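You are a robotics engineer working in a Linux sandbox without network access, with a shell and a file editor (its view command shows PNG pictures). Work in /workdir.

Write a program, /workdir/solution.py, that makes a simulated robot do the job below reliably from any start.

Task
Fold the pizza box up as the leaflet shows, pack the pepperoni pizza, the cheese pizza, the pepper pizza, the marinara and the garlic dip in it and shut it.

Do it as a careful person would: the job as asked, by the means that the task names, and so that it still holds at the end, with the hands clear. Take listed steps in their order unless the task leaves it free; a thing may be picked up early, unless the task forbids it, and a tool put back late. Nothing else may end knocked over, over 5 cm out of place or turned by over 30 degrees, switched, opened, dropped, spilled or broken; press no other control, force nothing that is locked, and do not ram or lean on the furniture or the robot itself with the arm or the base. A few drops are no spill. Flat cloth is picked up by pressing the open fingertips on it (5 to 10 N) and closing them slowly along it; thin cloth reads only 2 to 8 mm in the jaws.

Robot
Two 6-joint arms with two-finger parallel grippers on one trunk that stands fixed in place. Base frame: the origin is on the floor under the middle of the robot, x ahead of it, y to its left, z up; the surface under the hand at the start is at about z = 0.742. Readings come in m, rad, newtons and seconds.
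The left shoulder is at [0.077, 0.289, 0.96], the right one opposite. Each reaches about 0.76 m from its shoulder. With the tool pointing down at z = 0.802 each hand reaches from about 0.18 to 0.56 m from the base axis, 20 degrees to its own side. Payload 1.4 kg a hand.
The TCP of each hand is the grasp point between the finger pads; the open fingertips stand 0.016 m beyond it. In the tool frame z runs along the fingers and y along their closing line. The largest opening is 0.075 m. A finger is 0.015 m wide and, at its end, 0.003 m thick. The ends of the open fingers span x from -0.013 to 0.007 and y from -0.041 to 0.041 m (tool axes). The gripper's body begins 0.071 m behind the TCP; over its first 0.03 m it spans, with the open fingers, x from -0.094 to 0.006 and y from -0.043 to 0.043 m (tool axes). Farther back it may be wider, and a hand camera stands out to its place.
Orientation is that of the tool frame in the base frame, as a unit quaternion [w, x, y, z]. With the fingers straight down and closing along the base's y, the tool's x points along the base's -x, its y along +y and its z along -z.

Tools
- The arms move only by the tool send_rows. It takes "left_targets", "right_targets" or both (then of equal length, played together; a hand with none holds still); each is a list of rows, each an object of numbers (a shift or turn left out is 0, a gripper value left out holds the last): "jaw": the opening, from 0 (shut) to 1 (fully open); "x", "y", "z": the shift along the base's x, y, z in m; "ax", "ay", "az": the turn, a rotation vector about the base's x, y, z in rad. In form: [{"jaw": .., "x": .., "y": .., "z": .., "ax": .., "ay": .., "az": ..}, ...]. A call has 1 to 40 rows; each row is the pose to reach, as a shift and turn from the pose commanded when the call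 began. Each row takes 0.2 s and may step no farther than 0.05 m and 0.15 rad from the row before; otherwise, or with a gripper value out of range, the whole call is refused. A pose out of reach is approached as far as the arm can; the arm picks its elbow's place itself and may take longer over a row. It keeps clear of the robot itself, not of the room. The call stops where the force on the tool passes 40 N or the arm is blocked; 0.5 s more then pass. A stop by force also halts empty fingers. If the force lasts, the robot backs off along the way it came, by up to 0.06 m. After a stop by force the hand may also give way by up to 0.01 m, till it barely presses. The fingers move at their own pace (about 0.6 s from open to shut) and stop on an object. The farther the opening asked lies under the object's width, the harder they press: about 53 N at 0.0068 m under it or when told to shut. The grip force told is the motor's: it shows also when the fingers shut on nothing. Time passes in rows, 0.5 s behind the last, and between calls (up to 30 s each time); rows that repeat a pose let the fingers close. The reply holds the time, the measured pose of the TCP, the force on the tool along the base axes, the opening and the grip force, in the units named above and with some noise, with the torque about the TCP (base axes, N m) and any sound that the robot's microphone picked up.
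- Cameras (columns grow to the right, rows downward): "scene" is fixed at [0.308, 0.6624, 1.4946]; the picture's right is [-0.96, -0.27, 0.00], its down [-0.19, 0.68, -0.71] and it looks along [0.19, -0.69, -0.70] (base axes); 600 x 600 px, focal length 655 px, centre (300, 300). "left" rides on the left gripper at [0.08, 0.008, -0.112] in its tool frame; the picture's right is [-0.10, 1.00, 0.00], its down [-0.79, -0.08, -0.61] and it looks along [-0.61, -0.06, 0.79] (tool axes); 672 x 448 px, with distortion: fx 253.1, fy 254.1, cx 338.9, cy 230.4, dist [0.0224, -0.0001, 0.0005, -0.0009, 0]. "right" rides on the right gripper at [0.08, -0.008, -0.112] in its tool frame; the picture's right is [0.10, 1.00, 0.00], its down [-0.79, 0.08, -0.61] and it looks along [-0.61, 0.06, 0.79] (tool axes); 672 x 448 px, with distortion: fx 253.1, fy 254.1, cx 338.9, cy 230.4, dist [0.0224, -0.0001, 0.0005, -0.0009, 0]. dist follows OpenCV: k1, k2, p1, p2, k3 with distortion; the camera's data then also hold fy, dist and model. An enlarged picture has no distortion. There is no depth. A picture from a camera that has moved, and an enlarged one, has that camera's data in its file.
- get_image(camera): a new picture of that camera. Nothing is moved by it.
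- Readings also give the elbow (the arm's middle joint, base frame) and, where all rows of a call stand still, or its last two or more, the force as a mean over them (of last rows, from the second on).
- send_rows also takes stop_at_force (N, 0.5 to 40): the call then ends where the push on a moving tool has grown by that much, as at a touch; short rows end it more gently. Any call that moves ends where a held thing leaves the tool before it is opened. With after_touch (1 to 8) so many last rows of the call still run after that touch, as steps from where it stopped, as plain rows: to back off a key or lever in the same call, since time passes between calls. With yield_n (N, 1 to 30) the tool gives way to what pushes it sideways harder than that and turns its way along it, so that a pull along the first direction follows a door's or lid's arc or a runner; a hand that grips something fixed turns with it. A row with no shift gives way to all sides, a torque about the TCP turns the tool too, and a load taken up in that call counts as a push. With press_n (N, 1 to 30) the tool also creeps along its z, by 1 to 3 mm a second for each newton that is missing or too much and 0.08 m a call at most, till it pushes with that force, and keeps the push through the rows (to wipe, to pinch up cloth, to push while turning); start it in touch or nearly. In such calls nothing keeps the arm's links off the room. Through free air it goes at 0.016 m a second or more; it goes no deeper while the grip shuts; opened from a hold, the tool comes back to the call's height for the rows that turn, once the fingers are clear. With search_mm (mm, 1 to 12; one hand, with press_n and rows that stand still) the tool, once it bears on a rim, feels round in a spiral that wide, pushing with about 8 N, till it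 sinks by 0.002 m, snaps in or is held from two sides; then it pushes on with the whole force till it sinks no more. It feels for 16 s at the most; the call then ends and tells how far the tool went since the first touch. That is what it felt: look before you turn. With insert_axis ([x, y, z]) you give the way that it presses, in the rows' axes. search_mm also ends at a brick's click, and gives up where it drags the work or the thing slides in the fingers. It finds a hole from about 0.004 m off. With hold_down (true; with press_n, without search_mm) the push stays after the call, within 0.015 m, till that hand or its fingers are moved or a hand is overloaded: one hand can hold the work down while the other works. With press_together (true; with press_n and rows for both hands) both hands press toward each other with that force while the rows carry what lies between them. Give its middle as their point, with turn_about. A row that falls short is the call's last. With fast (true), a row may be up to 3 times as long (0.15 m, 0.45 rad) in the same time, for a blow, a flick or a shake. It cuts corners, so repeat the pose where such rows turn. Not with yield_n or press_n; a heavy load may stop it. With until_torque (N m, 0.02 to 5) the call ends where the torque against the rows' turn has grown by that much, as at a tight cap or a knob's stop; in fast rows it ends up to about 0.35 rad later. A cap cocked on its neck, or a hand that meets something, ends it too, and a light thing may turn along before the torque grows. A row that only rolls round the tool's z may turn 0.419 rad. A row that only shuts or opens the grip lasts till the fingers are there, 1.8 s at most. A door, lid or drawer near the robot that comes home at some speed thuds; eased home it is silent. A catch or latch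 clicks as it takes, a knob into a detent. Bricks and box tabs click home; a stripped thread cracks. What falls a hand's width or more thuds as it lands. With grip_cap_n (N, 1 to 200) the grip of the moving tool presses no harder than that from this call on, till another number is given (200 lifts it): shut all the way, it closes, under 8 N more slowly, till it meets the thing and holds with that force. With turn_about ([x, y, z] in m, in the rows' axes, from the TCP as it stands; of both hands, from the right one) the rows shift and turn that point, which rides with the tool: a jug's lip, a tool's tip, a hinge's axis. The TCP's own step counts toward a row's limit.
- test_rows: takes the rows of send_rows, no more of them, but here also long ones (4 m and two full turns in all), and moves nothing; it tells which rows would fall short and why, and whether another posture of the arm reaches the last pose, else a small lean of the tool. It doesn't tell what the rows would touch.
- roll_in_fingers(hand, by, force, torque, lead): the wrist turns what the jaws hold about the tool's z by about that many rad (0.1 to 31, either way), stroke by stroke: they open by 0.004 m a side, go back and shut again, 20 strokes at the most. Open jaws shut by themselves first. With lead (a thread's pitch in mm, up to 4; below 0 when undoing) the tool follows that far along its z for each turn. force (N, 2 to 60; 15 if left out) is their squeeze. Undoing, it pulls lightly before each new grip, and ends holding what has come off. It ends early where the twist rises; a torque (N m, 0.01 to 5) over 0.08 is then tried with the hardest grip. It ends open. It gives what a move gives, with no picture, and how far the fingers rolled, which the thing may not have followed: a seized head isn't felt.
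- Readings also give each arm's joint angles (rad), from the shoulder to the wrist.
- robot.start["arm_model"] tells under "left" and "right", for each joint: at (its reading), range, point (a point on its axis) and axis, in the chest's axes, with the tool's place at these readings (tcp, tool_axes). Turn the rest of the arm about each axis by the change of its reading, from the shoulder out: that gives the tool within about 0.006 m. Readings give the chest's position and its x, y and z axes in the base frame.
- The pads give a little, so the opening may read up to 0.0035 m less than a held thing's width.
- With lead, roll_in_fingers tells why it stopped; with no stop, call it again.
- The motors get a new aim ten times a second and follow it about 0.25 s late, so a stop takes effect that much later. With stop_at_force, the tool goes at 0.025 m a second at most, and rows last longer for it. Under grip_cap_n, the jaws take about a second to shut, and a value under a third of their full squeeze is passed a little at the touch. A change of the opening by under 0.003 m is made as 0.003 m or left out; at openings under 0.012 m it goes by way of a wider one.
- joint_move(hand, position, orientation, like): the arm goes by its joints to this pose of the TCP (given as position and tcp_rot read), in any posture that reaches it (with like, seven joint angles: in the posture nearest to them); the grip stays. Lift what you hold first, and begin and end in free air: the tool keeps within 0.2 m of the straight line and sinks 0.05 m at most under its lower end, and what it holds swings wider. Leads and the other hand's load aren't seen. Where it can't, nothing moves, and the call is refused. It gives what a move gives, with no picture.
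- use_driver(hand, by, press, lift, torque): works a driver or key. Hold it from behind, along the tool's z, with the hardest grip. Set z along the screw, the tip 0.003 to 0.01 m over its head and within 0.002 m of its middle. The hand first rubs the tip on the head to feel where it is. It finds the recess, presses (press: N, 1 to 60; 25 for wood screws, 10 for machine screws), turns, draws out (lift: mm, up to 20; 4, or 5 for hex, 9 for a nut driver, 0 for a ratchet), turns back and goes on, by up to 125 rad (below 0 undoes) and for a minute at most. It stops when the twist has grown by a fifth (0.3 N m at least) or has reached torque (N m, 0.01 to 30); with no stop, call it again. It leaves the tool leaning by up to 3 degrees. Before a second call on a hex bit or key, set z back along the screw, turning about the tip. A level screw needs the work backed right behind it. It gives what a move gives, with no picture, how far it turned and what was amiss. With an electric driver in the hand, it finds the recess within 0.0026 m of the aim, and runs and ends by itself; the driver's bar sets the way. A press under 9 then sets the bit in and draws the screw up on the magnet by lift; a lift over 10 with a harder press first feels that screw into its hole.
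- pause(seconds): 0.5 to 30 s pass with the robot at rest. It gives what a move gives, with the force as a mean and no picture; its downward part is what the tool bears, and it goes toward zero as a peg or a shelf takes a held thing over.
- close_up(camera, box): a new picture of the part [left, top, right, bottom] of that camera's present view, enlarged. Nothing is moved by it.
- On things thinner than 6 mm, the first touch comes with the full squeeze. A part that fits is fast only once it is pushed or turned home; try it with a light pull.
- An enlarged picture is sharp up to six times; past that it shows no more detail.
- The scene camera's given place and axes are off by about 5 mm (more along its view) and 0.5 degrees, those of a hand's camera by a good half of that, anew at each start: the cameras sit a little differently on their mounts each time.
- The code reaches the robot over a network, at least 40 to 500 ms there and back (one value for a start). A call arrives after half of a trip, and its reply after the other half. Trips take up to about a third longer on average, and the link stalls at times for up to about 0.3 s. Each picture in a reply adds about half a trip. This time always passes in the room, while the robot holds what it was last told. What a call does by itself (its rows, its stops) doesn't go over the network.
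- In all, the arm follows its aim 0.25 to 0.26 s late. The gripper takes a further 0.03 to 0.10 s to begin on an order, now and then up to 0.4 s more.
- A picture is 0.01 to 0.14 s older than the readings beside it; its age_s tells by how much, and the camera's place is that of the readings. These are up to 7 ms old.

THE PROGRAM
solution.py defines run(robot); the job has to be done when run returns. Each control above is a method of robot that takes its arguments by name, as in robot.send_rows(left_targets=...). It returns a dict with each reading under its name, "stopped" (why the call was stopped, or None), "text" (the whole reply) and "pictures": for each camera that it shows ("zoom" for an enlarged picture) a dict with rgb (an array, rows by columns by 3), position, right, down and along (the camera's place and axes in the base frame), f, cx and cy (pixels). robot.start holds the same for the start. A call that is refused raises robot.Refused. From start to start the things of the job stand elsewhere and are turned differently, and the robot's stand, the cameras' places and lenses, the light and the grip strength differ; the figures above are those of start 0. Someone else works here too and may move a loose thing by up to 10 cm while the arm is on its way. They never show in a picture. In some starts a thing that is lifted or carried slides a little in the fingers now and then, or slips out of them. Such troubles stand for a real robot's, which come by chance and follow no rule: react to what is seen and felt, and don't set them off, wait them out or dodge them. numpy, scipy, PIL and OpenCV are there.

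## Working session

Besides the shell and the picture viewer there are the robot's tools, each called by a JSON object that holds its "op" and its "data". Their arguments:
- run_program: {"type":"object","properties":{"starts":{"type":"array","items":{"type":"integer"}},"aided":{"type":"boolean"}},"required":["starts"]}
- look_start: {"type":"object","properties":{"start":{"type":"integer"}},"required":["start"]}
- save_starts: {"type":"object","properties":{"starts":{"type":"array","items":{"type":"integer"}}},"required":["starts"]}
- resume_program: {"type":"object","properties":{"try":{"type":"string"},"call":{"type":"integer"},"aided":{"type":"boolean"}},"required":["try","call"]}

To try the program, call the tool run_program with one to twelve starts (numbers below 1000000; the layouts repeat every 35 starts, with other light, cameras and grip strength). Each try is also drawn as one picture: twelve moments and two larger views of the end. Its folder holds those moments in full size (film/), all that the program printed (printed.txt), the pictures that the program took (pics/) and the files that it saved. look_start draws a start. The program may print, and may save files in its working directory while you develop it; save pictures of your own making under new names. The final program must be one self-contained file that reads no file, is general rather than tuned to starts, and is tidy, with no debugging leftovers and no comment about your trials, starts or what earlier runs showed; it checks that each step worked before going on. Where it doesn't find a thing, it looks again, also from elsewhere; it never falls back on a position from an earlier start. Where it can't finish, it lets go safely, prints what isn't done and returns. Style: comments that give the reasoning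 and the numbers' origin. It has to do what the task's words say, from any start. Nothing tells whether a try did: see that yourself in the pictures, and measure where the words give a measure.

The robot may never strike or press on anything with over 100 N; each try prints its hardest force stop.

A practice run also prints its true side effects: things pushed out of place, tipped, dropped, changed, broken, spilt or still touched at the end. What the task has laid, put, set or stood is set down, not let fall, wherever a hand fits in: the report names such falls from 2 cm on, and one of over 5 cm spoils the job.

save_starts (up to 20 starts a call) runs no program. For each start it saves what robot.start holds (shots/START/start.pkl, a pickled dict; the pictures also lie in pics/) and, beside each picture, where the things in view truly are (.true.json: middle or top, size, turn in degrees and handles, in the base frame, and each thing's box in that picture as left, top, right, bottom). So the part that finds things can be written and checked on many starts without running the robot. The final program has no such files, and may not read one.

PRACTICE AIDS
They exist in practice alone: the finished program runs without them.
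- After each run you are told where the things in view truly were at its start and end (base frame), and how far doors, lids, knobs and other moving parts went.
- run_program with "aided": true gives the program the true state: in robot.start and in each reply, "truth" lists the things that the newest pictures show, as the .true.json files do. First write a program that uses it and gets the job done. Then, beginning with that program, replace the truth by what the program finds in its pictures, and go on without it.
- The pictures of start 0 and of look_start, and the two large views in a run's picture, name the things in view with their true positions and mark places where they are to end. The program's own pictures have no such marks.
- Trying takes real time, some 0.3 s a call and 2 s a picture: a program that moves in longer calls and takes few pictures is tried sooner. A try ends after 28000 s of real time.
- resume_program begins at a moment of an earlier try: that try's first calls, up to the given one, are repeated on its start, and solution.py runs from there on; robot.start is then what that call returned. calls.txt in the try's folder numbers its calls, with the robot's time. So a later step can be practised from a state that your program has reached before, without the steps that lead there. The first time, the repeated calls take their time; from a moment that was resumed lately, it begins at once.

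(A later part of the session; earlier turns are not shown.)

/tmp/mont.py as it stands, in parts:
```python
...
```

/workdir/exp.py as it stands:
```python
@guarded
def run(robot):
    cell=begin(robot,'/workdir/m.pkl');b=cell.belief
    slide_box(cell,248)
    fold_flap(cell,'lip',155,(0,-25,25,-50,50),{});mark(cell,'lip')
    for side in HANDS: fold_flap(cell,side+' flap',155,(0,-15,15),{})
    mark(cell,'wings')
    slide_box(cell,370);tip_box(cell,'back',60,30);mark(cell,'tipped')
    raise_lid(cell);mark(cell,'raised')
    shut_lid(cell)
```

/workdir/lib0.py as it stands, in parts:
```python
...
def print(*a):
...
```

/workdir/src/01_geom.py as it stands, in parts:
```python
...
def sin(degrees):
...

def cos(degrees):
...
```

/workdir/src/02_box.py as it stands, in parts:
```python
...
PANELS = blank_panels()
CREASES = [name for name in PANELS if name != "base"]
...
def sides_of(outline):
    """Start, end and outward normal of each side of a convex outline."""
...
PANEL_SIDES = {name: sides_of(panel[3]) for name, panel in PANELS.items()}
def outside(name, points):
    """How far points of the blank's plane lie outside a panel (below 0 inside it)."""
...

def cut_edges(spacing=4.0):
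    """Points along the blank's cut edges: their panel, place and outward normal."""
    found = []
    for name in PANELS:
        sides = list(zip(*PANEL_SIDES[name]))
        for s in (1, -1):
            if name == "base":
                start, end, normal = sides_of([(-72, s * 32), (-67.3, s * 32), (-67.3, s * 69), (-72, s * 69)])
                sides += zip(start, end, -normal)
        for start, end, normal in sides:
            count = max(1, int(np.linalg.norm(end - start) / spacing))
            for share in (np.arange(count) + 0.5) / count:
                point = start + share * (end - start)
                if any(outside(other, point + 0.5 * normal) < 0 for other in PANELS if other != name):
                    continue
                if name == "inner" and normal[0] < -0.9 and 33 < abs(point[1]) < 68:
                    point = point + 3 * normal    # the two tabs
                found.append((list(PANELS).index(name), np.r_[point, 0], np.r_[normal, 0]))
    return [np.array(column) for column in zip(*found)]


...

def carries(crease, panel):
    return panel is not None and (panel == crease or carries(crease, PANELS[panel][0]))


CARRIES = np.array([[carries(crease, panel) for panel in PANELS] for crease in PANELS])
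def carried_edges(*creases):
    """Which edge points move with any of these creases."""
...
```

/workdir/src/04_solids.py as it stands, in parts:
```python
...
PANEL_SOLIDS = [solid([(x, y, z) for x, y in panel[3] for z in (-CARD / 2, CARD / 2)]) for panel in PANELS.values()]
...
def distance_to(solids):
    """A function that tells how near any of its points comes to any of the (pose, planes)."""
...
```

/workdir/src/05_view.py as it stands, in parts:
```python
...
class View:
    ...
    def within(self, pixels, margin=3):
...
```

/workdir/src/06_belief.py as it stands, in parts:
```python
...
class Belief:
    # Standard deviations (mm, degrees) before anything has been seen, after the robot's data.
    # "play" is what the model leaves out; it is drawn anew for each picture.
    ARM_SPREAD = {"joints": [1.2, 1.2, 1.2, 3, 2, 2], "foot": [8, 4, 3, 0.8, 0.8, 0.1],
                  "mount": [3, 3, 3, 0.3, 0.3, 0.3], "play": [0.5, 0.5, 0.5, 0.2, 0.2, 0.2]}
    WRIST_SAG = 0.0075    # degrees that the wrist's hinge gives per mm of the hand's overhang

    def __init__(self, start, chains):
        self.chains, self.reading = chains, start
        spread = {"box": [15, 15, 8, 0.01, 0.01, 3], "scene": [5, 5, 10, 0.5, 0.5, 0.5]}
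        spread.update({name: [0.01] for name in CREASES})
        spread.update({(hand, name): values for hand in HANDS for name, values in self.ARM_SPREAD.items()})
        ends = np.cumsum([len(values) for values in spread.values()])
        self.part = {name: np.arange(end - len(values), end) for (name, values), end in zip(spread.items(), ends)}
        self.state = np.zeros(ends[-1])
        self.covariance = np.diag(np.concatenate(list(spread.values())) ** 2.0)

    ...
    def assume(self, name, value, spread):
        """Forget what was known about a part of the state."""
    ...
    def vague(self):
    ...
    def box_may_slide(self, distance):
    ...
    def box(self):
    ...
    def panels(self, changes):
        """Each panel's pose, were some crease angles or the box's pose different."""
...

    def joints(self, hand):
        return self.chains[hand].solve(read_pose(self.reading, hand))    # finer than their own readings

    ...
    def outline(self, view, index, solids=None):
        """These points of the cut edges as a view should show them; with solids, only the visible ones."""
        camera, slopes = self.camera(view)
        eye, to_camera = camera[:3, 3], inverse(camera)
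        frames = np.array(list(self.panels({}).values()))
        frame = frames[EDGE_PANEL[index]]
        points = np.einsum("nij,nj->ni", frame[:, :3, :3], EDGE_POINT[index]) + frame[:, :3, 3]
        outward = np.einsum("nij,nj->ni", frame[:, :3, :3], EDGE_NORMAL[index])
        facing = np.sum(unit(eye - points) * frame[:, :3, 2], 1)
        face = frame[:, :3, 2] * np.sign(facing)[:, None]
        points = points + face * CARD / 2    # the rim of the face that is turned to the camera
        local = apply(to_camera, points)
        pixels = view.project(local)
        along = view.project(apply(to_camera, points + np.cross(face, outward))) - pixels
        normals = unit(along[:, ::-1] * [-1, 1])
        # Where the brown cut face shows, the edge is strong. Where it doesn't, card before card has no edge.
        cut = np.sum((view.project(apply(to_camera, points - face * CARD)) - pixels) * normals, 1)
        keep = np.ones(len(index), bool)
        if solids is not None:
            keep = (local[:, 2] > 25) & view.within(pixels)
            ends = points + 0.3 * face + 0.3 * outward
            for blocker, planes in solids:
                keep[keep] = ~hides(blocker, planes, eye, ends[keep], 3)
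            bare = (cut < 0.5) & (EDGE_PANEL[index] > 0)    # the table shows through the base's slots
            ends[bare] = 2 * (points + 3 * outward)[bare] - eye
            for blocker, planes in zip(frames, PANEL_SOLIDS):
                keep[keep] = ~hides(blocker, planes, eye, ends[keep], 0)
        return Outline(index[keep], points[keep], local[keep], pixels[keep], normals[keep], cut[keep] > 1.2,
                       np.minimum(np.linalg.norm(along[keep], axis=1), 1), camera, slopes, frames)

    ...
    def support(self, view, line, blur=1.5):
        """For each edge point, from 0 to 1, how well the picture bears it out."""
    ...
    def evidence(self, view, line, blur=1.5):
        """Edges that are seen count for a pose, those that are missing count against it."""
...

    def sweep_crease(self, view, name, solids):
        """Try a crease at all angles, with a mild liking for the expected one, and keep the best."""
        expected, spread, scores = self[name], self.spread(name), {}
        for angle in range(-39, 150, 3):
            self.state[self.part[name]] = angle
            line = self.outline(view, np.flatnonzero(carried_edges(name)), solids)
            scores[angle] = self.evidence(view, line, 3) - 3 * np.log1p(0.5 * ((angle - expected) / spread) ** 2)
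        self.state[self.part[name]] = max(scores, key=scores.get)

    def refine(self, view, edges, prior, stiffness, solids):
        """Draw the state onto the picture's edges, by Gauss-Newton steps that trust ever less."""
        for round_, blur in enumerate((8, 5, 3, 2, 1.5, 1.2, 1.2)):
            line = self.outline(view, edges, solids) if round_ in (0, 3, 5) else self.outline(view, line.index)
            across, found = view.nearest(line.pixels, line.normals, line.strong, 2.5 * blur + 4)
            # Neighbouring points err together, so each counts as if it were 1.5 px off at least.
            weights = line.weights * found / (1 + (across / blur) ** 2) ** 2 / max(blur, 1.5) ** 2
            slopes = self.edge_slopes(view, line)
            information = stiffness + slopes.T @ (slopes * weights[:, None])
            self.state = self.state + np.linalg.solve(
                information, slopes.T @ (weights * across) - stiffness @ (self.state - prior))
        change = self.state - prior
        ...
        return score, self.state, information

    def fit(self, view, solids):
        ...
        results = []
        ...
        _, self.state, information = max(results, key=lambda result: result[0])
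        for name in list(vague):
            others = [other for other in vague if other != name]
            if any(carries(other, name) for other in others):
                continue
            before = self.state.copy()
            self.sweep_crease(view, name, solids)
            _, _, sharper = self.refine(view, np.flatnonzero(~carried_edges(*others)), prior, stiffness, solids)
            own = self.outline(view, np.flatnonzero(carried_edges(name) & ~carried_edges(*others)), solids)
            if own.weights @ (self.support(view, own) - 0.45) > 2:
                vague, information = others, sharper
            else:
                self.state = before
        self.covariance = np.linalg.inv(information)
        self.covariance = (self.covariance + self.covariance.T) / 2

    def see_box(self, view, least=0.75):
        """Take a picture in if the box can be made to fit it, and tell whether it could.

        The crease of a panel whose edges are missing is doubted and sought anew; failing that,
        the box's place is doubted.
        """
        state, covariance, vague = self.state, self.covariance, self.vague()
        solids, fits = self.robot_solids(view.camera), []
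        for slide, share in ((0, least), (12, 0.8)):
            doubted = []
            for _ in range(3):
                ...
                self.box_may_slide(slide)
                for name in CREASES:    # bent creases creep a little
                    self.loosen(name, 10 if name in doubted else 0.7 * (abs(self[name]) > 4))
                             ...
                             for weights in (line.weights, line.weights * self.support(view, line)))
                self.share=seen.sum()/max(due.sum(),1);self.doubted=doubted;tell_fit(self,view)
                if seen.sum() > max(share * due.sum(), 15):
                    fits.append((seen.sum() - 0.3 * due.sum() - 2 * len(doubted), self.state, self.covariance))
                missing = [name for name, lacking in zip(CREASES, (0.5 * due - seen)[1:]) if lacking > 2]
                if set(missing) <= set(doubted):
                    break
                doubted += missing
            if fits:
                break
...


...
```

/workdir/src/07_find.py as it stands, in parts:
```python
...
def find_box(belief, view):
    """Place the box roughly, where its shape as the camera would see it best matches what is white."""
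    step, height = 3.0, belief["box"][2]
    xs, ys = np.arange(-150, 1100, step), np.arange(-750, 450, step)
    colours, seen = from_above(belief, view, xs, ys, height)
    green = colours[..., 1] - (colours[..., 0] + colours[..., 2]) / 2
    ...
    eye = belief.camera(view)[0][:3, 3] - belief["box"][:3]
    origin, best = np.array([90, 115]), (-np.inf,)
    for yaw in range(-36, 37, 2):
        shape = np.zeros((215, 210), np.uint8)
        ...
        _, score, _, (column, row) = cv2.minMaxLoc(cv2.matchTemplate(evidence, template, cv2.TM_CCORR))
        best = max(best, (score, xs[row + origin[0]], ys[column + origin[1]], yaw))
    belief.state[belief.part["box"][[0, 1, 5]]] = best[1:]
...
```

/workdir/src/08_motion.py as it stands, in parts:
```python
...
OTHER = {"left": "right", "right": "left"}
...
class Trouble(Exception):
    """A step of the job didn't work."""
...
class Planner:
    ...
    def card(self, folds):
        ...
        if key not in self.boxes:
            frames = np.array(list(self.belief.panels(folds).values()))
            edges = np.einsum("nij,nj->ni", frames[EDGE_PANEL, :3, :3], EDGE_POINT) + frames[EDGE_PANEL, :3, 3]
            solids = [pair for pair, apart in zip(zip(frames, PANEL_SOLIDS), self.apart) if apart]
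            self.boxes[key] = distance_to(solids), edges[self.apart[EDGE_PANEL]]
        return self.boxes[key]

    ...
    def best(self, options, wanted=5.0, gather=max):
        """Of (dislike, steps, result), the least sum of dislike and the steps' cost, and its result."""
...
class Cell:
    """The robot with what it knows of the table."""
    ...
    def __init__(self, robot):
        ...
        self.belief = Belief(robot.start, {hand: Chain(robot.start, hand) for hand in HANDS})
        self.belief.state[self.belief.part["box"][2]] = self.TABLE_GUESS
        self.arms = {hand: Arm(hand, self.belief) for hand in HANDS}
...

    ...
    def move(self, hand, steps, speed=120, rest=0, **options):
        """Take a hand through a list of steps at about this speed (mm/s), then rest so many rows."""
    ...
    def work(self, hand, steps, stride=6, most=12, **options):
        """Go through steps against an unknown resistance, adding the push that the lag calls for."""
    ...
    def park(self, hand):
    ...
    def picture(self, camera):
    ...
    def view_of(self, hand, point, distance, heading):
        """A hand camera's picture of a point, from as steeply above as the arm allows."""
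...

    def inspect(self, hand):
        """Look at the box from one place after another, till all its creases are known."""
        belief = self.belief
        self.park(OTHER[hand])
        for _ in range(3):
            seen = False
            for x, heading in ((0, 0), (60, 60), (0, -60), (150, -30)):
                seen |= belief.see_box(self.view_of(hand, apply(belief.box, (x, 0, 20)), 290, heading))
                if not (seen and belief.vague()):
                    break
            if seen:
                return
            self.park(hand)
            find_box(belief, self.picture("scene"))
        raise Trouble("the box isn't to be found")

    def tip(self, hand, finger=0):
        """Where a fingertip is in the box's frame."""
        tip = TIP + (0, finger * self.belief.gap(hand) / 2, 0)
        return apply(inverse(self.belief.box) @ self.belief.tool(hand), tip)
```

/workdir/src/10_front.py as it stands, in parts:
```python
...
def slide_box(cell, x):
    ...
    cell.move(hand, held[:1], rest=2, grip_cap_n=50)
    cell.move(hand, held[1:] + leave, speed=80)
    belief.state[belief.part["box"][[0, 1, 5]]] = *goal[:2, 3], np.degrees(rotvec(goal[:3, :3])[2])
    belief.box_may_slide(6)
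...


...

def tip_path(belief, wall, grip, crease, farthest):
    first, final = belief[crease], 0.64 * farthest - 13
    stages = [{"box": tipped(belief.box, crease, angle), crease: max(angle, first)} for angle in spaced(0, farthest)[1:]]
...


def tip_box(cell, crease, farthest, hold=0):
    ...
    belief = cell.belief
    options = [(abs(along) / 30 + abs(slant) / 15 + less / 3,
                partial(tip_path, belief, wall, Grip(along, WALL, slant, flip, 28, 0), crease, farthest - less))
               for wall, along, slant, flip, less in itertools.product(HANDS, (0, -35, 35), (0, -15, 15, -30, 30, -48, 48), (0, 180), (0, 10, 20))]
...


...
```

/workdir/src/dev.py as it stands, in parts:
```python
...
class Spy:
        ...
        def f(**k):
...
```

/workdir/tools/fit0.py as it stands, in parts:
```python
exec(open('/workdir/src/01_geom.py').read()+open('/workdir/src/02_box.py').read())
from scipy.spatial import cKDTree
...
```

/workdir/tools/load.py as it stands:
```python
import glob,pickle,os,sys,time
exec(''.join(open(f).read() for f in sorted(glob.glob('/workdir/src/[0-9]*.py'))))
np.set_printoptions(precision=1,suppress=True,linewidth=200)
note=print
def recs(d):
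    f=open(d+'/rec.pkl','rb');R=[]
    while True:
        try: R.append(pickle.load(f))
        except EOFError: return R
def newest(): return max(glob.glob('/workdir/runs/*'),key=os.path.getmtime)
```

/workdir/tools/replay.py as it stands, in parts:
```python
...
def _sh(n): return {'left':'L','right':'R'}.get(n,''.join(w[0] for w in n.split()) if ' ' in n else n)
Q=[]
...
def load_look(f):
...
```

{"op": "resume_program", "data": {"try": "046_start10", "call": 304, "aided": true}}

```text
start 10: the program ran to its end; ended at 954 s after 18 calls; force stops 0; side effects: none; picture: runs/048_start10/film.png
truly, at the start (base frame, m): pizza box middle [0.381, -0.158, 0.737], turned -94.0 degrees; pepperoni pizza middle [0.582, 0.08, 0.753], turned -96.0 degrees; pizza box inside top [0.383, -0.158, 0.738], turned -94.0 degrees; cheese pizza middle [0.509, 0.088, 0.753], turned -94.0 degrees; pepper pizza middle [0.435, 0.096, 0.753], turned -97.0 degrees; marinara middle [0.368, 0.144, 0.754], turned -96.0 degrees; garlic dip middle [0.359, 0.065, 0.754], turned -96.0 degrees; orange t-shirt middle [0.399, 0.347, 0.762], its own corners (two of the hem, then the upper outer ends) [[0.416, 0.289, 0.741], [0.373, 0.32, 0.737], [0.434, 0.352, 0.736], [0.254, 0.362, 0.742]], the middle of its top edge [0.366, 0.391, 0.737], 20% lying open; pizza box left front ear middle [0.286, -0.036, 0.737], turned to -0.0 degrees (shut 90.0, open 0.0); pizza box wall top middle [0.252, -0.15, 0.737], turned to -0.0 degrees (shut 90.0, open 0.0); pizza box front wall middle [0.28, -0.152, 0.737], turned to -0.0 degrees (shut 90.0, open 0.0); pizza box inner wall middle [0.225, -0.148, 0.737], turned to 0.0 degrees (shut 90.0, open 0.0); wooden serving board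 middle [0.468, 0.093, 0.739], turned -96.0 degrees; pizza box left side middle [0.388, -0.042, 0.737], turned to 0.0 degrees (shut 90.0, open 0.0); pizza box right front ear middle [0.271, -0.268, 0.737], turned to -0.0 degrees (shut 90.0, open 0.0); yo-yo middle [0.592, 0.209, 0.751], turned -96.0 degrees
truly, at the end (base frame, m): pizza box middle [0.262, -0.155, 0.737], turned -93.0 degrees; pepperoni pizza middle [0.582, 0.08, 0.753], turned -96.0 degrees; pizza box inside top [0.263, -0.155, 0.738], turned -93.0 degrees; cheese pizza middle [0.509, 0.088, 0.753], turned -94.0 degrees; pepper pizza middle [0.435, 0.096, 0.753], turned -97.0 degrees; garlic dip middle [0.359, 0.065, 0.754], turned -96.0 degrees; folded orange t-shirt middle [0.282, -0.418, 0.766], turned -99.0 degrees; orange t-shirt middle [0.399, 0.347, 0.762], its own corners (two of the hem, then the upper outer ends) [[0.416, 0.289, 0.741], [0.373, 0.32, 0.737], [0.434, 0.352, 0.736], [0.254, 0.362, 0.742]], the middle of its top edge [0.366, 0.391, 0.737], 20% lying open; folded orange t-shirt middle [0.28, -0.427, 0.746], turned -100.0 degrees; pizza box right side middle [0.257, -0.247, 0.761], turned to 89.0 degrees (shut 90.0, open 0.0); pizza box right back ear middle [0.338, -0.224, 0.762], turned to 75.9 degrees (shut 90.0, open 0.0); pizza box right lid wing middle [0.456, -0.271, 0.737], turned to 0.2 degrees (shut 90.0, open 0.0); prize tray middle [0.504, -0.43, 0.75], turned -96.0 degrees; pizza box back wall middle [0.363, -0.16, 0.737], turned to 0.0 degrees (shut 90.0, open 0.0); pizza box wall top middle [0.188, -0.152, 0.786], turned to 82.1 degrees (shut 90.0, open 0.0); pizza box inner wall middle [0.192, -0.152, 0.763], turned to 97.0 degrees (shut 90.0, open 0.0)
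truly, parts that move: pizza box left front ear turns from 90 (shut) to 0 (open) degrees: -0 at the start, -0 to 89.7 on the way, 89.7 at the end; pizza box wall top turns from 90 (shut) to 0 (open) degrees: -0 at the start, -0 to 82.1 on the way, 82.1 at the end; pizza box front wall turns from 90 (shut) to 0 (open) degrees: -0 at the start, -0 to 89.5 on the way, 89.5 at the end; pizza box inner wall turns from 90 (shut) to 0 (open) degrees: 0 at the start, 0 to 97 on the way, 97 at the end; pizza box left side turns from 90 (shut) to 0 (open) degrees: 0 at the start, 0 to 89 on the way, 88.7 at the end; pizza box right front ear turns from 90 (shut) to 0 (open) degrees: -0 at the start, -0 to 89.6 on the way, 89.6 at the end; pizza box left back ear turns from 90 (shut) to 0 (open) degrees: 81.7 at the start, 81.7 to 81.7 on the way, 81.7 at the end; pizza box right side turns from 90 (shut) to 0 (open) degrees: 89 at the start, 89 to 89 on the way, 89 at the end
```

```bash
cd /workdir && N=120 ./last 4 0.4 'snap_*'
```

```text
runs/048_start10
chose right 0.2 slide_path (left (35 50 0 0 25 0) (248 -148 737)) None
  look 307_right q=0.94 E dbox=[-1.1  2.8 -0.1  0.3] T front=90 inner=97 L=89 lbe=82 lfe=90 rbe=76 top=82 box=(418 -163 737 y-4 t0)
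  look 312_right q=0.75/0.76/0.72lbe LOST T R=89 box=(262 -155 737 y-3 t0)
  look 314_scene q=0.38/0.38front,lip,L/0.38/0.37front,lip,L LOST 
  look 316_right q=0.27/0.22front,lip,L/0.22front,lip,L/0.31/0.16lip,L,lbe/0.16lip,L,lbe LOST 
  look 318_scene q=0.38/0.29front,back,lip/0.29front,back,lip/0.37/0.28front,back,lip/0.24front,back,lip LOST 
  look 320_right q=0.24/0.15front,lip,L/0.15front,lip,L/0.28/0.21lip,lbe,lf/0.15lip,lbe,lf LOST 
  look 322_scene q=0.40/0.37front,lip,L/0.39/0.26front,lip,L/0.26front,lip,L LOST 
Traceback (most recent call last):
  File "solution.py", line 1629, in run
    try: f(robot)
         ~^^^^^^^
  File "solution.py", line 1643, in run
    slide_box(cell,248)
    ~~~~~~~~~^^^^^^^^^^
  File "solution.py", line 1331, in slide_box
    cell.inspect(hand)
    ~~~~~~~~~~~~^^^^^^
  File "solution.py", line 1153, in inspect
    raise Trouble("the box isn't to be found")
<run_path>.Trouble: the box isn't to be found

0ls: cannot access 'runs/048_start10/snap_*': No such file or directory
Traceback (most recent call last):
  File "/workdir/tools/mont.py", line 8, in <module>
    w=max(i.width for i in ims);h=max(i.height for i in ims)
ValueError: max() iterable argument is empty
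```

```bash
cd /workdir && d=runs/048_start10; python3 tools/mont.py v/m.png 2 1 $d/fit_312* $d/fit_314*; cat tools/replay.py; ls runs/*/look_*.pkl | wc -l
```

```text
# replay.py glob... : refits saved looks with the present code; the prior's creases are put at the truth +- noise with -t
exec(open('/workdir/tools/load.py').read())
import sys,glob,time
def _sh(n): return {'left':'L','right':'R'}.get(n,''.join(w[0] for w in n.split()) if ' ' in n else n)
Q=[]
def tell_fit(self,view): Q.append(f'{self.share:.2f}'+','.join(map(_sh,self.doubted)))
def load_look(f):
    (x,P,reading),v,T,start=pickle.load(open(f,'rb'))
    view=View.__new__(View);view.__dict__.update(v);view.find_edges()
    b=Belief(start,{h:Chain(start,h) for h in HANDS});b.state,b.covariance,b.reading=x,P,reading
    return b,view,T
def overlay(b,view):
    im=view.rgb[...,::-1].copy();l=b.outline(view,np.arange(len(EDGE_POINT)),b.robot_solids(view.camera))
    for p,s in zip(l.pixels,b.support(view,l)): cv2.circle(im,(int(p[0]*8),int(p[1]*8)),7,(255,0,0) if s>.5 else (0,0,255),-1,cv2.LINE_AA,3)
    return im
if __name__=='__main__':
  for f in sys.argv[1:]:
    b,view,T=load_look(f);Q.clear();t=time.time();ok=b.see_box(view)
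    print(f[-13:-4],'/'.join(Q),ok,f'{time.time()-t:.1f}s',' '.join(f"{_sh(k)}={b[k]:.0f}{'?'*(k in b.vague())}({T[k]['now']:.0f})" for k in CREASES if k in T and (abs(b[k]-T[k]['now'])>3 or k in b.vague())))
    cv2.imwrite('/workdir/v/re_'+f[-13:-4].strip('_')+'.jpg',overlay(b,view))
237
```

View /workdir/v/m.png

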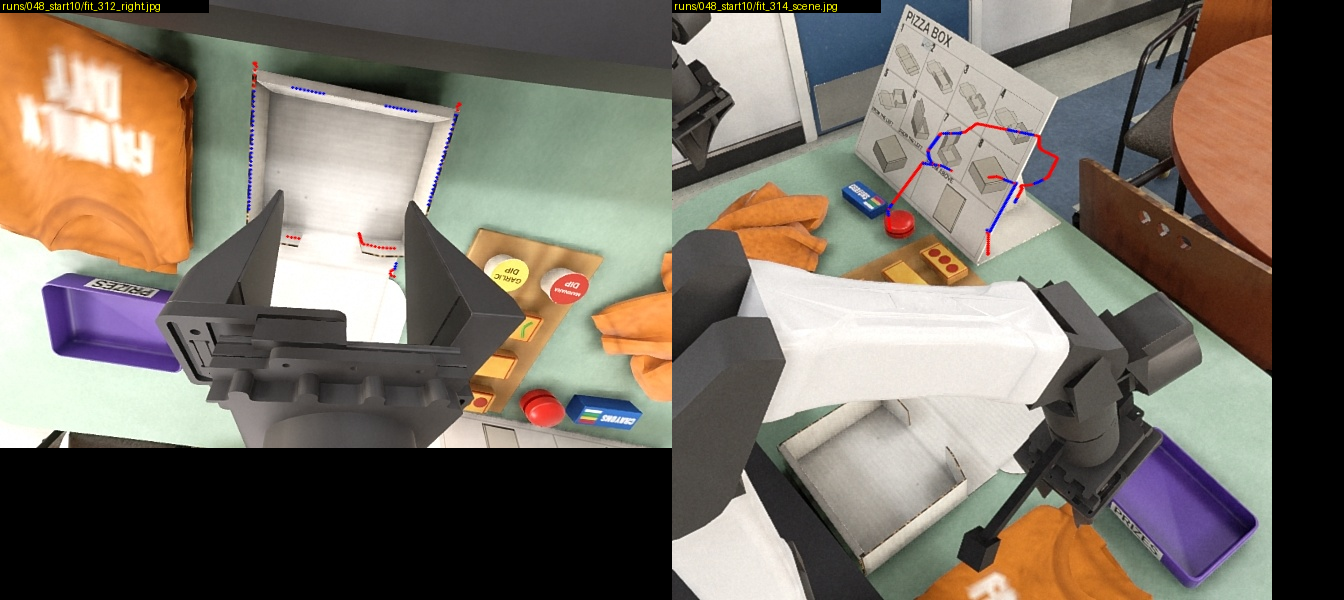

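```bash
cd /workdir && cat > tools/regress.py <<'E'
# regress.py [-p] glob : refits saved looks; -p shifts the prior by 12 mm
import sys,glob,time
exec(open('/workdir/tools/replay.py').read().split("if __name__")[0])
from multiprocessing import Pool
pert='-p' in sys.argv
def one(f):
    try: b,view,T=load_look(f)
    except Exception as e: return None
    if 'pizza box' not in T: return None
    t=T['pizza box'];true=np.array([*np.array(t['centre'])*1000,t['yaw']+90])
    if np.linalg.norm(b['box'][:2]-true[:2])>40: return None
    if pert:
        a=np.random.default_rng(int(f.split('_')[-2])).uniform(0,6.28);b.state[b.part['box'][:2]]=true[:2]+12*np.array([np.cos(a),np.sin(a)]);b.box_may_slide(5)
    Q.clear();t0=time.time();ok=b.see_box(view);d=b['box'][[0,1,2,5]]-true
    bad=' '.join(f"{_sh(k)}={b[k]:.0f}({T[k]['now']:.0f})" for k in CREASES if k in T and abs(b[k]-T[k]['now'])>(15 if k in('top','inner') else 7) and k not in b.vague())
    if np.abs(d).max()>6: bad+=f' d={d.round()}'
    return f[5:8]+f[f.index('look')+4:-4],ok,bad,'/'.join(Q),[_sh(k) for k in b.vague()],time.time()-t0
fs=sorted(sum((glob.glob(g) for g in sys.argv[1:] if g!='-p'),[]))
R=[r for r in Pool(2).map(one,fs) if r]
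for r in R:
    if not r[1] or r[2]: print(r[0],'' if r[1] else 'LOST',r[2][:70],r[3][:40],r[4] or '')
print(len(R),'lost',sum(not r[1] for r in R),'wrong',sum(bool(r[1] and r[2]) for r in R),'vague',sum(bool(r[4]) for r in R),'time %.1f'%np.mean([r[5] for r in R]))
E
export OMP_NUM_THREADS=1 OPENBLAS_NUM_THREADS=1; time python3 tools/regress.py 'runs/03[3-9]*/look_*.pkl' 'runs/04*/look_*.pkl'
```

```text
multiprocessing.pool.RemoteTraceback: 
"""
Traceback (most recent call last):
  File "/workdir/tools/regress.py", line 14, in one
    Q.clear();t0=time.time();ok=b.see_box(view);d=b['box'][[0,1,2,5]]-true
                                ~~~~~~~~~^^^^^^
  File "<string>", line 694, in see_box
  File "<string>", line 568, in robot_solids
  File "<string>", line 560, in arm_solids
  File "<string>", line 493, in joints
  File "<string>", line 77, in read_pose
KeyError: 'left_tcp_rot'
"""

The above exception was the direct cause of the following exception:

Traceback (most recent call last):
  File "/workdir/tools/regress.py", line 19, in <module>
    R=[r for r in Pool(2).map(one,fs) if r]
                  ~~~~~~~~~~~^^^^^^^^
KeyError: 'left_tcp_rot'

real	0m29.566s
user	0m53.530s
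sys	0m0.363s
```

```bash
cd /workdir && sed -i "s/    if 'pizza box' not in T: return None/    if 'pizza box' not in T or 'left_tcp_rot' not in b.reading: return None/" tools/regress.py; sed -i '1a import os;os.environ["OMP_NUM_THREADS"]=os.environ["OPENBLAS_NUM_THREADS"]="1"' tools/regress.py; time python3 tools/regress.py 'runs/03[3-9]*/look_*.pkl' 'runs/04*/look_*.pkl'; python3 tools/regress.py -p 'runs/03[3-9]*/look_*.pkl' 'runs/04*/look_*.pkl' | tail -1
```

```text
033_077_left LOST  0.67/0.66rf/0.67/0.67rf 
033_083_left LOST  0.70/0.70 
033_098_left LOST  0.69/0.68rf/0.69/0.68rf 
033_104_left LOST  0.68/0.68rf/0.69/0.68rf 
034_078_left LOST  0.69/0.69rf/0.69/0.69rf 
034_094_left LOST  0.62/0.60rf/0.60rf,back,rf/0.61/0.60rf/0 
037_254_right LOST front=90(11) top=57(1) inner=123(86) rfe=90(82) 0.71/0.71front/0.75/0.69front 
037_263_left  front=67(11) lfe=90(78) 0.39/0.86lbe,R/0.91lbe,R,rfe ['top', 'inner']
037_265_left  front=62(11) lfe=90(78) 0.90/0.90front ['top', 'inner']
037_267_left  front=60(11) lfe=90(78) 0.88/0.88front ['top', 'inner']
037_269_left  lfe=90(78) 0.94 ['top', 'inner']
037_273_right  front=59(11) lfe=90(78) 0.94 ['top', 'inner']
037_278_right  front=59(13) lfe=90(76) 0.86/0.86front ['top', 'inner']
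037_280_right  lfe=90(76) 0.94 ['top', 'inner']
037_282_right  lfe=90(76) 0.92/0.92front ['top', 'inner']
037_293_right  lfe=90(76) 0.86/0.86front ['top', 'inner', 'lf']
037_295_right  lfe=90(76) 0.95 ['top', 'inner']
037_297_right  lfe=90(76) 0.91/0.91front ['top', 'inner']
037_309_right  front=58(15) lfe=90(75) 0.83/0.84front ['top', 'inner', 'lf']
037_311_right  lfe=90(75) 0.95 ['top', 'inner']
037_313_right  lfe=90(75) 0.90/0.90front ['top', 'inner']
037_323_right  lfe=89(75) 0.86/0.85front ['top', 'inner', 'rf']
037_325_right  lfe=89(75) 0.95 ['top', 'inner']
037_327_right  lfe=89(75) 0.90/0.90front ['top', 'inner']
037_339_right  lfe=89(75) 0.85/0.85front ['top', 'inner', 'rf']
037_341_right  lfe=89(75) 0.94 ['top', 'inner']
037_343_right  lfe=89(75) 0.89/0.90front ['top', 'inner']
037_354_right  lfe=89(75) 0.84/0.84front ['top', 'inner', 'lip']
037_356_right  lfe=89(75) 0.93 ['top', 'inner']
037_358_right  lfe=88(75) 0.90/0.90front ['top', 'inner']
044_303_left  front=90(52) top=83(31) 0.06/0.31front,L,R,rbe/0.31front,L,R,rbe 
045_306_left  top=83(35) 0.02/0.02front,L,lbe,R,rbe,rf/0.63/0.84f ['front']
045_308_left  top=83(35) 0.93 ['front']
045_310_left  top=83(35) 0.88 ['front']
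045_312_left  top=83(35) 0.93 ['front']
047_352_right   d=[-11.   3.  -0.  -0.] 0.76/0.76lbe ['rf']
047_391_right  rbe=84(76) 0.75/0.90lbe,rbe ['back']
047_393_right LOST lid=0(30) rbe=84(76) 0.68/0.68 ['back']
047_395_right  back=29(11) rbe=84(76) 0.77/0.77back 
048_312_right LOST  d=[-14.   7.  -0.  -0.] 0.75/0.76/0.72lbe 
166 lost 9 wrong 31 vague 78 time 0.4
166 lost 8 wrong 32 vague 78 time 0.3
real	0m32.790s
user	1m3.893s
sys	0m0.313s
```

```bash
cd /workdir && python3 - <<'E'
p='src/02_box.py';s=open(p).read()
a=s.index('def cut_edges');b=s.index('def carries')
s=s[:a]+'''def blank_edges(spacing=4.0):
    """Points along the blank's edges: their panel, place, outward normal, and whether they lie on a crease.

    Creases count as edges round the two panels that end up on top of the box.
    """
    found = []
    for number, name in enumerate(PANELS):
        sides = list(zip(*PANEL_SIDES[name]))
        for s in (1, -1) * (name == "base"):    # the slots for the tabs
            start, end, normal = sides_of([(-72, s * 32), (-67.3, s * 32), (-67.3, s * 69), (-72, s * 69)])
            sides += zip(start, end, -normal)
        for start, end, normal in sides:
            count = max(1, int(np.linalg.norm(end - start) / spacing))
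            for share in (np.arange(count) + 0.5) / count:
                point = start + share * (end - start)
                creased = any(outside(other, point + 0.5 * normal) < 0 for other in PANELS if other != name)
                if name == "inner" and normal[0] < -0.9 and 33 < abs(point[1]) < 68:
                    point = point + 3 * normal    # the tabs
                if not creased or name in ("top", "lid"):
                    found.append((number, np.r_[point + creased * (normal * (1, 0)), 0], np.r_[normal, 0], creased))
    return [np.array(column) for column in zip(*found)]


EDGE_PANEL, EDGE_POINT, EDGE_NORMAL, EDGE_CREASED = blank_edges()


'''+s[b:]
open(p,'w').write(s)
p='src/06_belief.py';s=open(p).read()
s=s.replace('''            keep = (local[:, 2] > 25) & view.within(pixels)
''','''            creased, slot = EDGE_CREASED[index], EDGE_PANEL[index] == 0
            keep = (local[:, 2] > 25) & view.within(pixels) & ~(slot & (self["top"] > 60))
            keep &= ~creased | ((facing < 0) & (face[:, 2] > 0.6))    # faces that look sideways are too dark
''')
s=s.replace("bare = (cut < 0.5) & (EDGE_PANEL[index] > 0)","bare = (cut < 0.5) & ~slot")
s=s.replace("- pixels) * normals, 1)\n        keep","- pixels) * normals, 1) * ~EDGE_CREASED[index]\n        keep")
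a=s.index('    def sweep_crease');b=s.index('    def refine')
s=s[:a]+'''    def sweep(self, view, names, solids):
        """Try creases at all angles, with a mild liking for the expected ones, and keep the best."""
        entries = np.concatenate([self.part[name] for name in names])
        expected, spread = self.state[entries], np.array([self.spread(name) for name in names])
        edges, scores = np.flatnonzero(carried_edges(*names)), {}
        for angles in itertools.product(*(self.RANGES.get(name, range(-39, 150, 3)) for name in names)):
            self.state[entries] = angles
            scores[angles] = (self.evidence(view, self.outline(view, edges, solids), 3)
                              - 3 * np.log1p(0.5 * np.sum(((angles - expected) / spread) ** 2)))
        self.state[entries] = max(scores, key=scores.get)

'''+s[b:]
s=s.replace('''    WRIST_SAG = 0.0075 ''','''    # Creases in a row are sought together, over these angles.
    ROWS = [("front", "top", "inner"), ("back", "lid")]
    RANGES = {"front": range(0, 97, 6), "top": (3, 35, 82), "inner": range(0, 131, 8),
              "back": range(0, 91, 6), "lid": range(-9, 100, 3)}
    WRIST_SAG = 0.0075 ''')
a=s.index('        for name in list(vague):');b=s.index('    def see_box')
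s=s[:a]+'''        for name in list(vague):
            row = [other for other in self.row_of(name) if other in vague]
            others = [other for other in vague if other not in row]
            if row[:1] != [name] or any(carries(other, name) for other in others):
                continue
            before = self.state.copy()
            self.sweep(view, row, solids)
            _, _, sharper = self.refine(view, np.flatnonzero(carried_edges(name) | ~carried_edges(*others)), prior, stiffness, solids)
            line = self.outline(view, np.flatnonzero(carried_edges(name)), solids)
            borne = np.bincount(EDGE_PANEL[line.index], line.weights * (self.support(view, line) - 0.45), len(PANELS))
            plain = [other for other, best in zip(PANELS, np.maximum(borne, CARRIES @ borne)) if other in row and best > 2]
            if name in plain:
                vague, information = [other for other in vague if other not in plain], sharper
            else:
                self.state = before
        spreads = {name: self.spread(name) for name in vague}
        self.covariance = np.linalg.inv(information)
        self.covariance = (self.covariance + self.covariance.T) / 2
        for name, spread in spreads.items():
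            self.assume(name, prior[self.part[name]], spread)

    def row_of(self, name):
        return next((row for row in self.ROWS if name in row), (name,))

'''+s[b:]
s=s.replace('''                missing = [name for name, lacking in zip(CREASES, (0.5 * due - seen)[1:]) if lacking > 2]
                if set(missing) <= set(doubted):
                    break
                doubted += missing
''','''                lacking = np.maximum(0.5 * due - seen, CARRIES @ (0.5 * due - seen))
                missing = {other for name, lack in zip(CREASES, lacking[1:]) if lack > 2 for other in self.row_of(name)}
                if missing <= doubted:
                    break
                doubted |= missing
''').replace("doubted = []","doubted = set()").replace("self.doubted=doubted","self.doubted=sorted(doubted)")
open(p,'w').write(s)
E
time python3 tools/regress.py 'runs/03[3-9]*/look_*.pkl' 'runs/04*/look_*.pkl' | grep -v "037_[23][0-9][0-9]_right"; python3 tools/regress.py -p 'runs/03[3-9]*/look_*.pkl' 'runs/04*/look_*.pkl' | tail -1
```

```text
033_077_left LOST  0.67/0.66rf/0.67/0.67rf 
033_083_left LOST  0.70/0.70 
033_098_left LOST  0.69/0.68rf/0.69/0.68rf 
033_104_left LOST  0.68/0.68rf/0.69/0.68rf 
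034_078_left LOST  0.69/0.69rf/0.69/0.69rf 
034_094_left LOST  0.62/0.60rf/0.63back,lid,rf/0.61/0.60rf/ 
037_263_left  front=19(11) inner=58(81) 0.43/0.89lfe,R,rbe,rfe ['top']
037_265_left  front=21(11) 0.90/0.91front,inner,top/0.96front,inner ['top', 'inner']
037_269_left  lfe=90(78) 0.94 ['top', 'inner']
044_303_left  front=90(52) top=83(31) 0.06/0.42back,front,inner,L,lid,R,rbe,to 
045_306_left LOST front=90(52) top=83(35) d=[  4. -30.  -0.   5.] 0.02/0.12back,front,inner,L,lbe,lid,R,rb 
045_308_left  top=83(35) 0.85/0.85lfe,rfe 
045_310_left  top=83(35) 0.75/0.75front,inner,lfe,rfe,top 
045_312_left  top=83(35) 0.93 ['front']
047_354_right   d=[-8.  2. -0.  0.] 0.81/0.81lbe,rbe 
047_393_right  back=31(11) lid=-0(30) 0.76 
047_395_right  back=20(11) 0.80/0.84back,lid 
166 lost 7 wrong 17 vague 72 time 0.9
166 lost 7 wrong 18 vague 74 time 0.7
real	1m25.418s
user	2m30.980s
sys	0m0.197s
```

```bash
cd /workdir && python3 tools/replay.py runs/033*/look_077_left.pkl runs/047*/look_354_right.pkl runs/047*/look_393_right.pkl runs/045*/look_308_left.pkl | cut -c1-150; python3 tools/mont.py v/m.png 2 0.9 v/re_077_left.jpg v/re_354_right.jpg v/re_393_right.jpg v/re_308_left.jpg
```

```text
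_077_left 0.67/0.66rf/0.67/0.67rf False 0.8s 
354_right 0.81/0.81lbe,rbe True 0.9s front=94(90)
393_right 0.76 True 0.2s top=83(73) back=31(11) lid=-0(30) lbe=88(82) rbe=83(76)
_308_left 0.85/0.85lfe,rfe True 0.6s front=49(52) top=83(35) inner=97(85) lfe=90(87)
```

View /workdir/v/m.png

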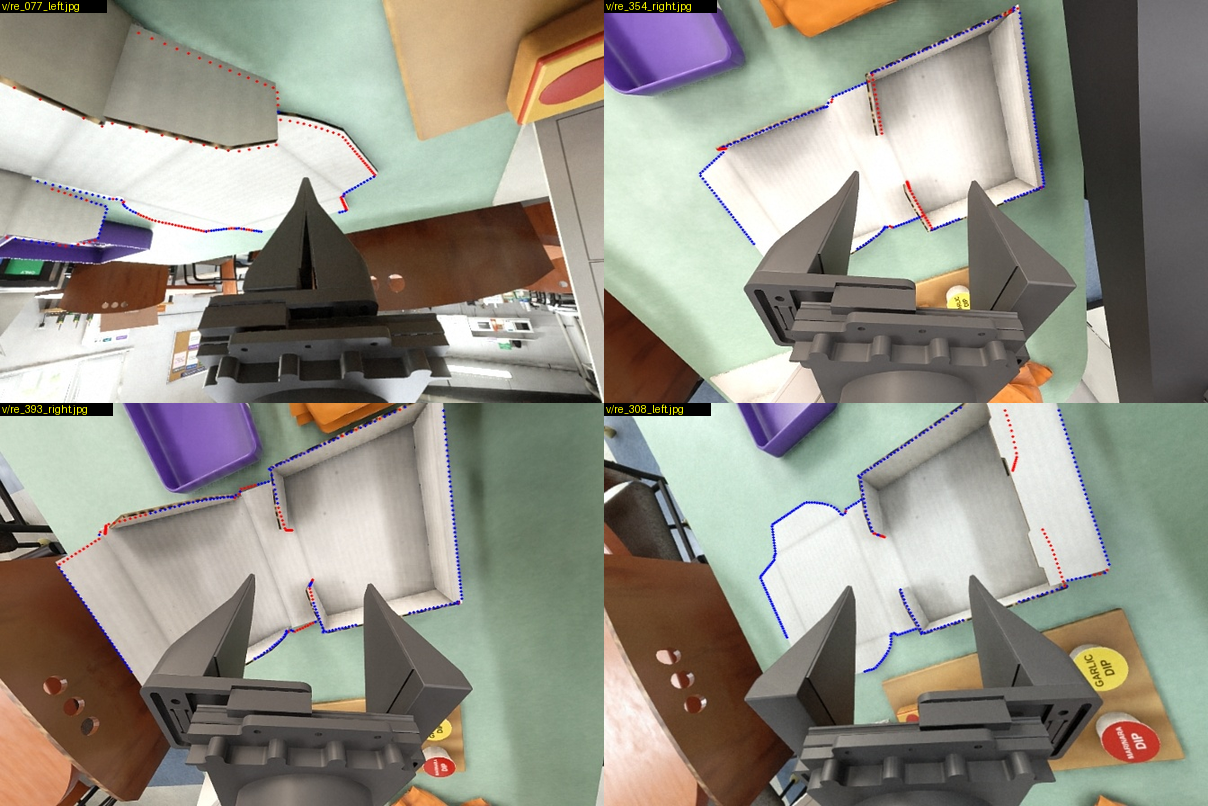

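```bash
cd /workdir && python3 - <<'E'
p='src/06_belief.py';s=open(p).read()
s=s.replace('''            keep &= ~creased | ((facing < 0) & (face[:, 2] > 0.6))    # faces that look sideways are too dark
''','''            # Outer faces that look sideways are as dark as the table.
            keep &= np.where(facing < 0, (face[:, 2] > 0.5) | (cut > 1.2), ~creased)
''')
s=s.replace('''        self.chains, self.reading = chains, start
''','''        self.chains, self.reading = chains, start
        self.locked = set()    # the creases that the front wall's tabs hold fast
''')
s=s.replace('''                for name in CREASES:    # bent creases creep a little''','''                for name in set(CREASES) - self.locked:    # bent creases creep a little''')
s=s.replace("if missing <= doubted:","if missing <= doubted | self.locked:")
s=s.replace('''    def joints(self, hand):''','''    def edges(self, changes):
        """The points of the blank's edges, were some crease angles or the box's pose different."""
        frames = np.array(list(self.panels(changes).values()))[EDGE_PANEL]
        return np.einsum("nij,nj->ni", frames[:, :3, :3], EDGE_POINT) + frames[:, :3, 3]

    def joints(self, hand):''')
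open(p,'w').write(s)

p='src/07_find.py';s=open(p).read()
s=s.replace('''    """Place the box roughly, where its shape as the camera would see it best matches what is white."""
    step, height = 3.0, belief["box"][2]
    xs, ys = np.arange(-150, 1100, step), np.arange(-750, 450, step)
''','''    """Seek the box wherever the arms could work on it, and tell whether it was found.

    It is tried where its shape, as the camera would see it, best matches what is white.
    """
    step, height = 3.0, belief["box"][2]
    xs, ys = np.arange(-90, 990, step), np.arange(-750, 550, step)
''')
s=s.replace('''    origin, best = np.array([90, 115]), (-np.inf,)
    for yaw in range(-36, 37, 2):''','''    origin, places = np.array([90, 115]), []
    for yaw in range(-60, 61, 3):''')
a=s.index('        best = max(best')
s=s[:a]+'''        places.append((score, xs[row + origin[0]], ys[column + origin[1]], yaw))
    state, covariance, tried = belief.state, belief.covariance, []
    for _, *place in sorted(places, reverse=True):
        if len(tried) < 3 and all(np.abs(np.subtract(place, other) * (1, 1, 2)).max() > 12 for other in tried):
            tried.append(place)
            belief.state, belief.covariance = state.copy(), covariance.copy()
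            belief.state[belief.part["box"][[0, 1, 5]]] = place
            belief.box_may_slide(10)
            if belief.see_box(view, 0.7):
                return True
    belief.state, belief.covariance = state, covariance
    return False
'''
open(p,'w').write(s)

p='src/08_motion.py';s=open(p).read()
a=s.index('    def inspect');b=s.index('    def tip(')
s=s[:a]+'''    def inspect(self, hand):
        """Look at the box from one place after another, till all its creases are known."""
        belief = self.belief
        self.park(OTHER[hand])
        for _ in range(2):
            seen = False
            for heading in (90, 0, -60, 40):
                points = belief.edges({})
                view = self.view_of(hand, (points.min(0) + points.max(0)) / 2, 290, heading)
                seen |= belief.see_box(view) or not seen and find_box(belief, view)
                if seen and not belief.vague():
                    break
            if seen:
                return
            self.park(hand)
            find_box(belief, self.picture("scene"))
        raise Trouble("the box isn't to be found")

'''+s[b:]
s=s.replace('''            frames = np.array(list(self.belief.panels(folds).values()))
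            edges = np.einsum("nij,nj->ni", frames[EDGE_PANEL, :3, :3], EDGE_POINT) + frames[EDGE_PANEL, :3, 3]
            solids = [pair for pair, apart in zip(zip(frames, PANEL_SOLIDS), self.apart) if apart]
            self.boxes[key] = distance_to(solids), edges[self.apart[EDGE_PANEL]]''','''            solids = itertools.compress(zip(self.belief.panels(folds).values(), PANEL_SOLIDS), self.apart)
            self.boxes[key] = distance_to(list(solids)), self.belief.edges(folds)[self.apart[EDGE_PANEL]]''')
s=s.replace('''self.belief.state[self.belief.part["box"][2]] = self.TABLE_GUESS''','''self.belief.state[self.belief.part["box"][:3]] = 380, 0, self.TABLE_GUESS    # the middle of the arms' reach''')
open(p,'w').write(s)

p='src/10_front.py';s=open(p).read()
s=s.replace('''    cell.move(hand, held[1:] + leave, speed=80)
    belief.state''','''    cell.move(hand, held[1:], speed=80)
    cell.work(hand, held[-1:], most=4)
    cell.move(hand, leave, speed=80)
    belief.state''')
open(p,'w').write(s)
E
cat > tools/t.py <<'E'
import os;os.environ["OMP_NUM_THREADS"]=os.environ["OPENBLAS_NUM_THREADS"]="1"
exec(open('tools/load.py').read())
import json
from multiprocessing import Pool
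def tell_fit(*a): pass
def one(n):
    class R: start=pickle.load(open(f'shots/{n}/start.pkl','rb'))
    c=Cell(R);ok=find_box(c.belief,c.scene)
    t=[x for k in('scene','left','right') for x in json.load(open(f'shots/{n}/pics/000_{k}.true.json'))['things'] if x['name']=='pizza box'][0]
    return f"{n}:{int(ok)} {c.belief.share:.2f} {(c.belief['box'][[0,1,2,5]]-[*np.array(t['centre'])*1000,t['yaw']+90]).round().astype(int)}"
print(' | '.join(Pool(2).map(one,range(20))))
E
time python3 tools/t.py; ./dry | tail -9
```

```text
0:0 0.18 [ 67 191  -1   6] | 1:1 0.98 [-4 -2  3  0] | 2:1 0.93 [-5 -9  2 -1] | 3:1 0.94 [ 4 -9 -9  0] | 4:1 0.98 [ 3 -4  1 -1] | 5:1 0.92 [-3  6  4  1] | 6:1 0.98 [ 5 -9 -6  0] | 7:1 0.98 [-3 -2 -5  0] | 8:1 0.94 [10  4 -5  0] | 9:1 0.98 [  8 -12   0   0] | 10:1 0.98 [2 4 0 1] | 11:1 0.98 [  4 -14  -6  -1] | 12:1 0.89 [2 3 0 0] | 13:1 0.85 [10  0 -4  0] | 14:1 0.77 [ -5 -10  -7   0] | 15:1 0.93 [-3 -2  2  0] | 16:1 0.96 [-1 -7  1  0] | 17:1 0.97 [ 2 -6  0  0] | 18:1 0.98 [-1 -9 -5  0] | 19:1 0.98 [ 6 -2 -2  0]
chose right 0.2 slide_path (right (-35 50 0 180 25 0) (370 -156 737)) None
  > room 10(J4@6) trunk 23@0 other 400@1 card 21@1 clutter 29@1 /13 cost 5
chose right 5.3 tip_path (right (0 50 30 180 28 0) back 50) None
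  no: left (1 (-23 85 47)) room -17(J3@1) trunk 72@1 other 218@6 card 12@7 clutter -5@1 /12
  no: left (1 (-21 79 57)) room -19(J3@1) trunk 69@1 other 218@6 card 8@1 clutter 2@1 /12
  no: left (1 (-0 88 47)) room -24(J3@1) trunk 52@1 other 219@8 card 9@2 clutter 0@1 /12
  no: right (-1 (-23 -85 47)) room -6(J3@0) trunk 81@7 other 492@7 card 10@7 clutter -19@1 /12
  no: right (-1 (-21 -79 57)) room -7(J3@0) trunk 81@6 other 481@7 card 8@1 clutter -14@1 /12
  no: right (-1 (-18 -68 71)) room -14(J3@1) trunk 89@6 other 469@7 card 10@2 clutter -27@0 /12
real	0m41.021s
user	0m53.185s
sys	0m0.188s
```

```bash
cd /workdir && sed -i 's/np.arange(-90, 990, step)/np.arange(-70, 930, step)/' src/07_find.py && python3 - <<'E'
p='/workdir/src/10_front.py';s=open(p).read()
s=s.replace("def tip_path(belief, wall, grip, crease, farthest):\n    first, final = belief[crease], 0.64 * farthest - 13","def tip_path(belief, wall, grip, crease, farthest):\n    first, final = belief[crease], 0.5 * farthest")
s=s.replace("abs(slant) / 15 + less / 3,\n                partial(tip_path","abs(slant) / 15 + less,\n                partial(tip_path")
open(p,'w').write(s)
E
sed -i 's/slide_box(cell,370)/slide_box(cell,340)/; s/^    slide_box(cell,248)/    b.locked={"front","top","inner","left","right","left front ear","right front ear"};slide_box(cell,252)/' exp.py; ./dry | tail -7; ./mk
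```

```text
chose right 0.2 slide_path (right (-35 50 0 180 25 0) (340 -154 737)) None
  > room 8(J3@7) trunk 17@0 other 265@0 card 10@1 clutter 41@1 /15 cost 4
chose right 4.4 tip_path (left (35 50 -48 0 28 0) back 60) None
  > room 8(J3@1) trunk 63@7 other 219@8 card 11@7 clutter 8@1 /12 cost 2
chose left 2.2 raise_path (1 (-21 79 57)) [-25.  35.   0.]
  > room 6(J4@0) trunk 24@9 other 441@6 card 13@9 clutter 15@9 /10 cost 5
chose right 4.7 shut_path (-1 (-0 -82 57)) [-72.6  76.   49.6]
```

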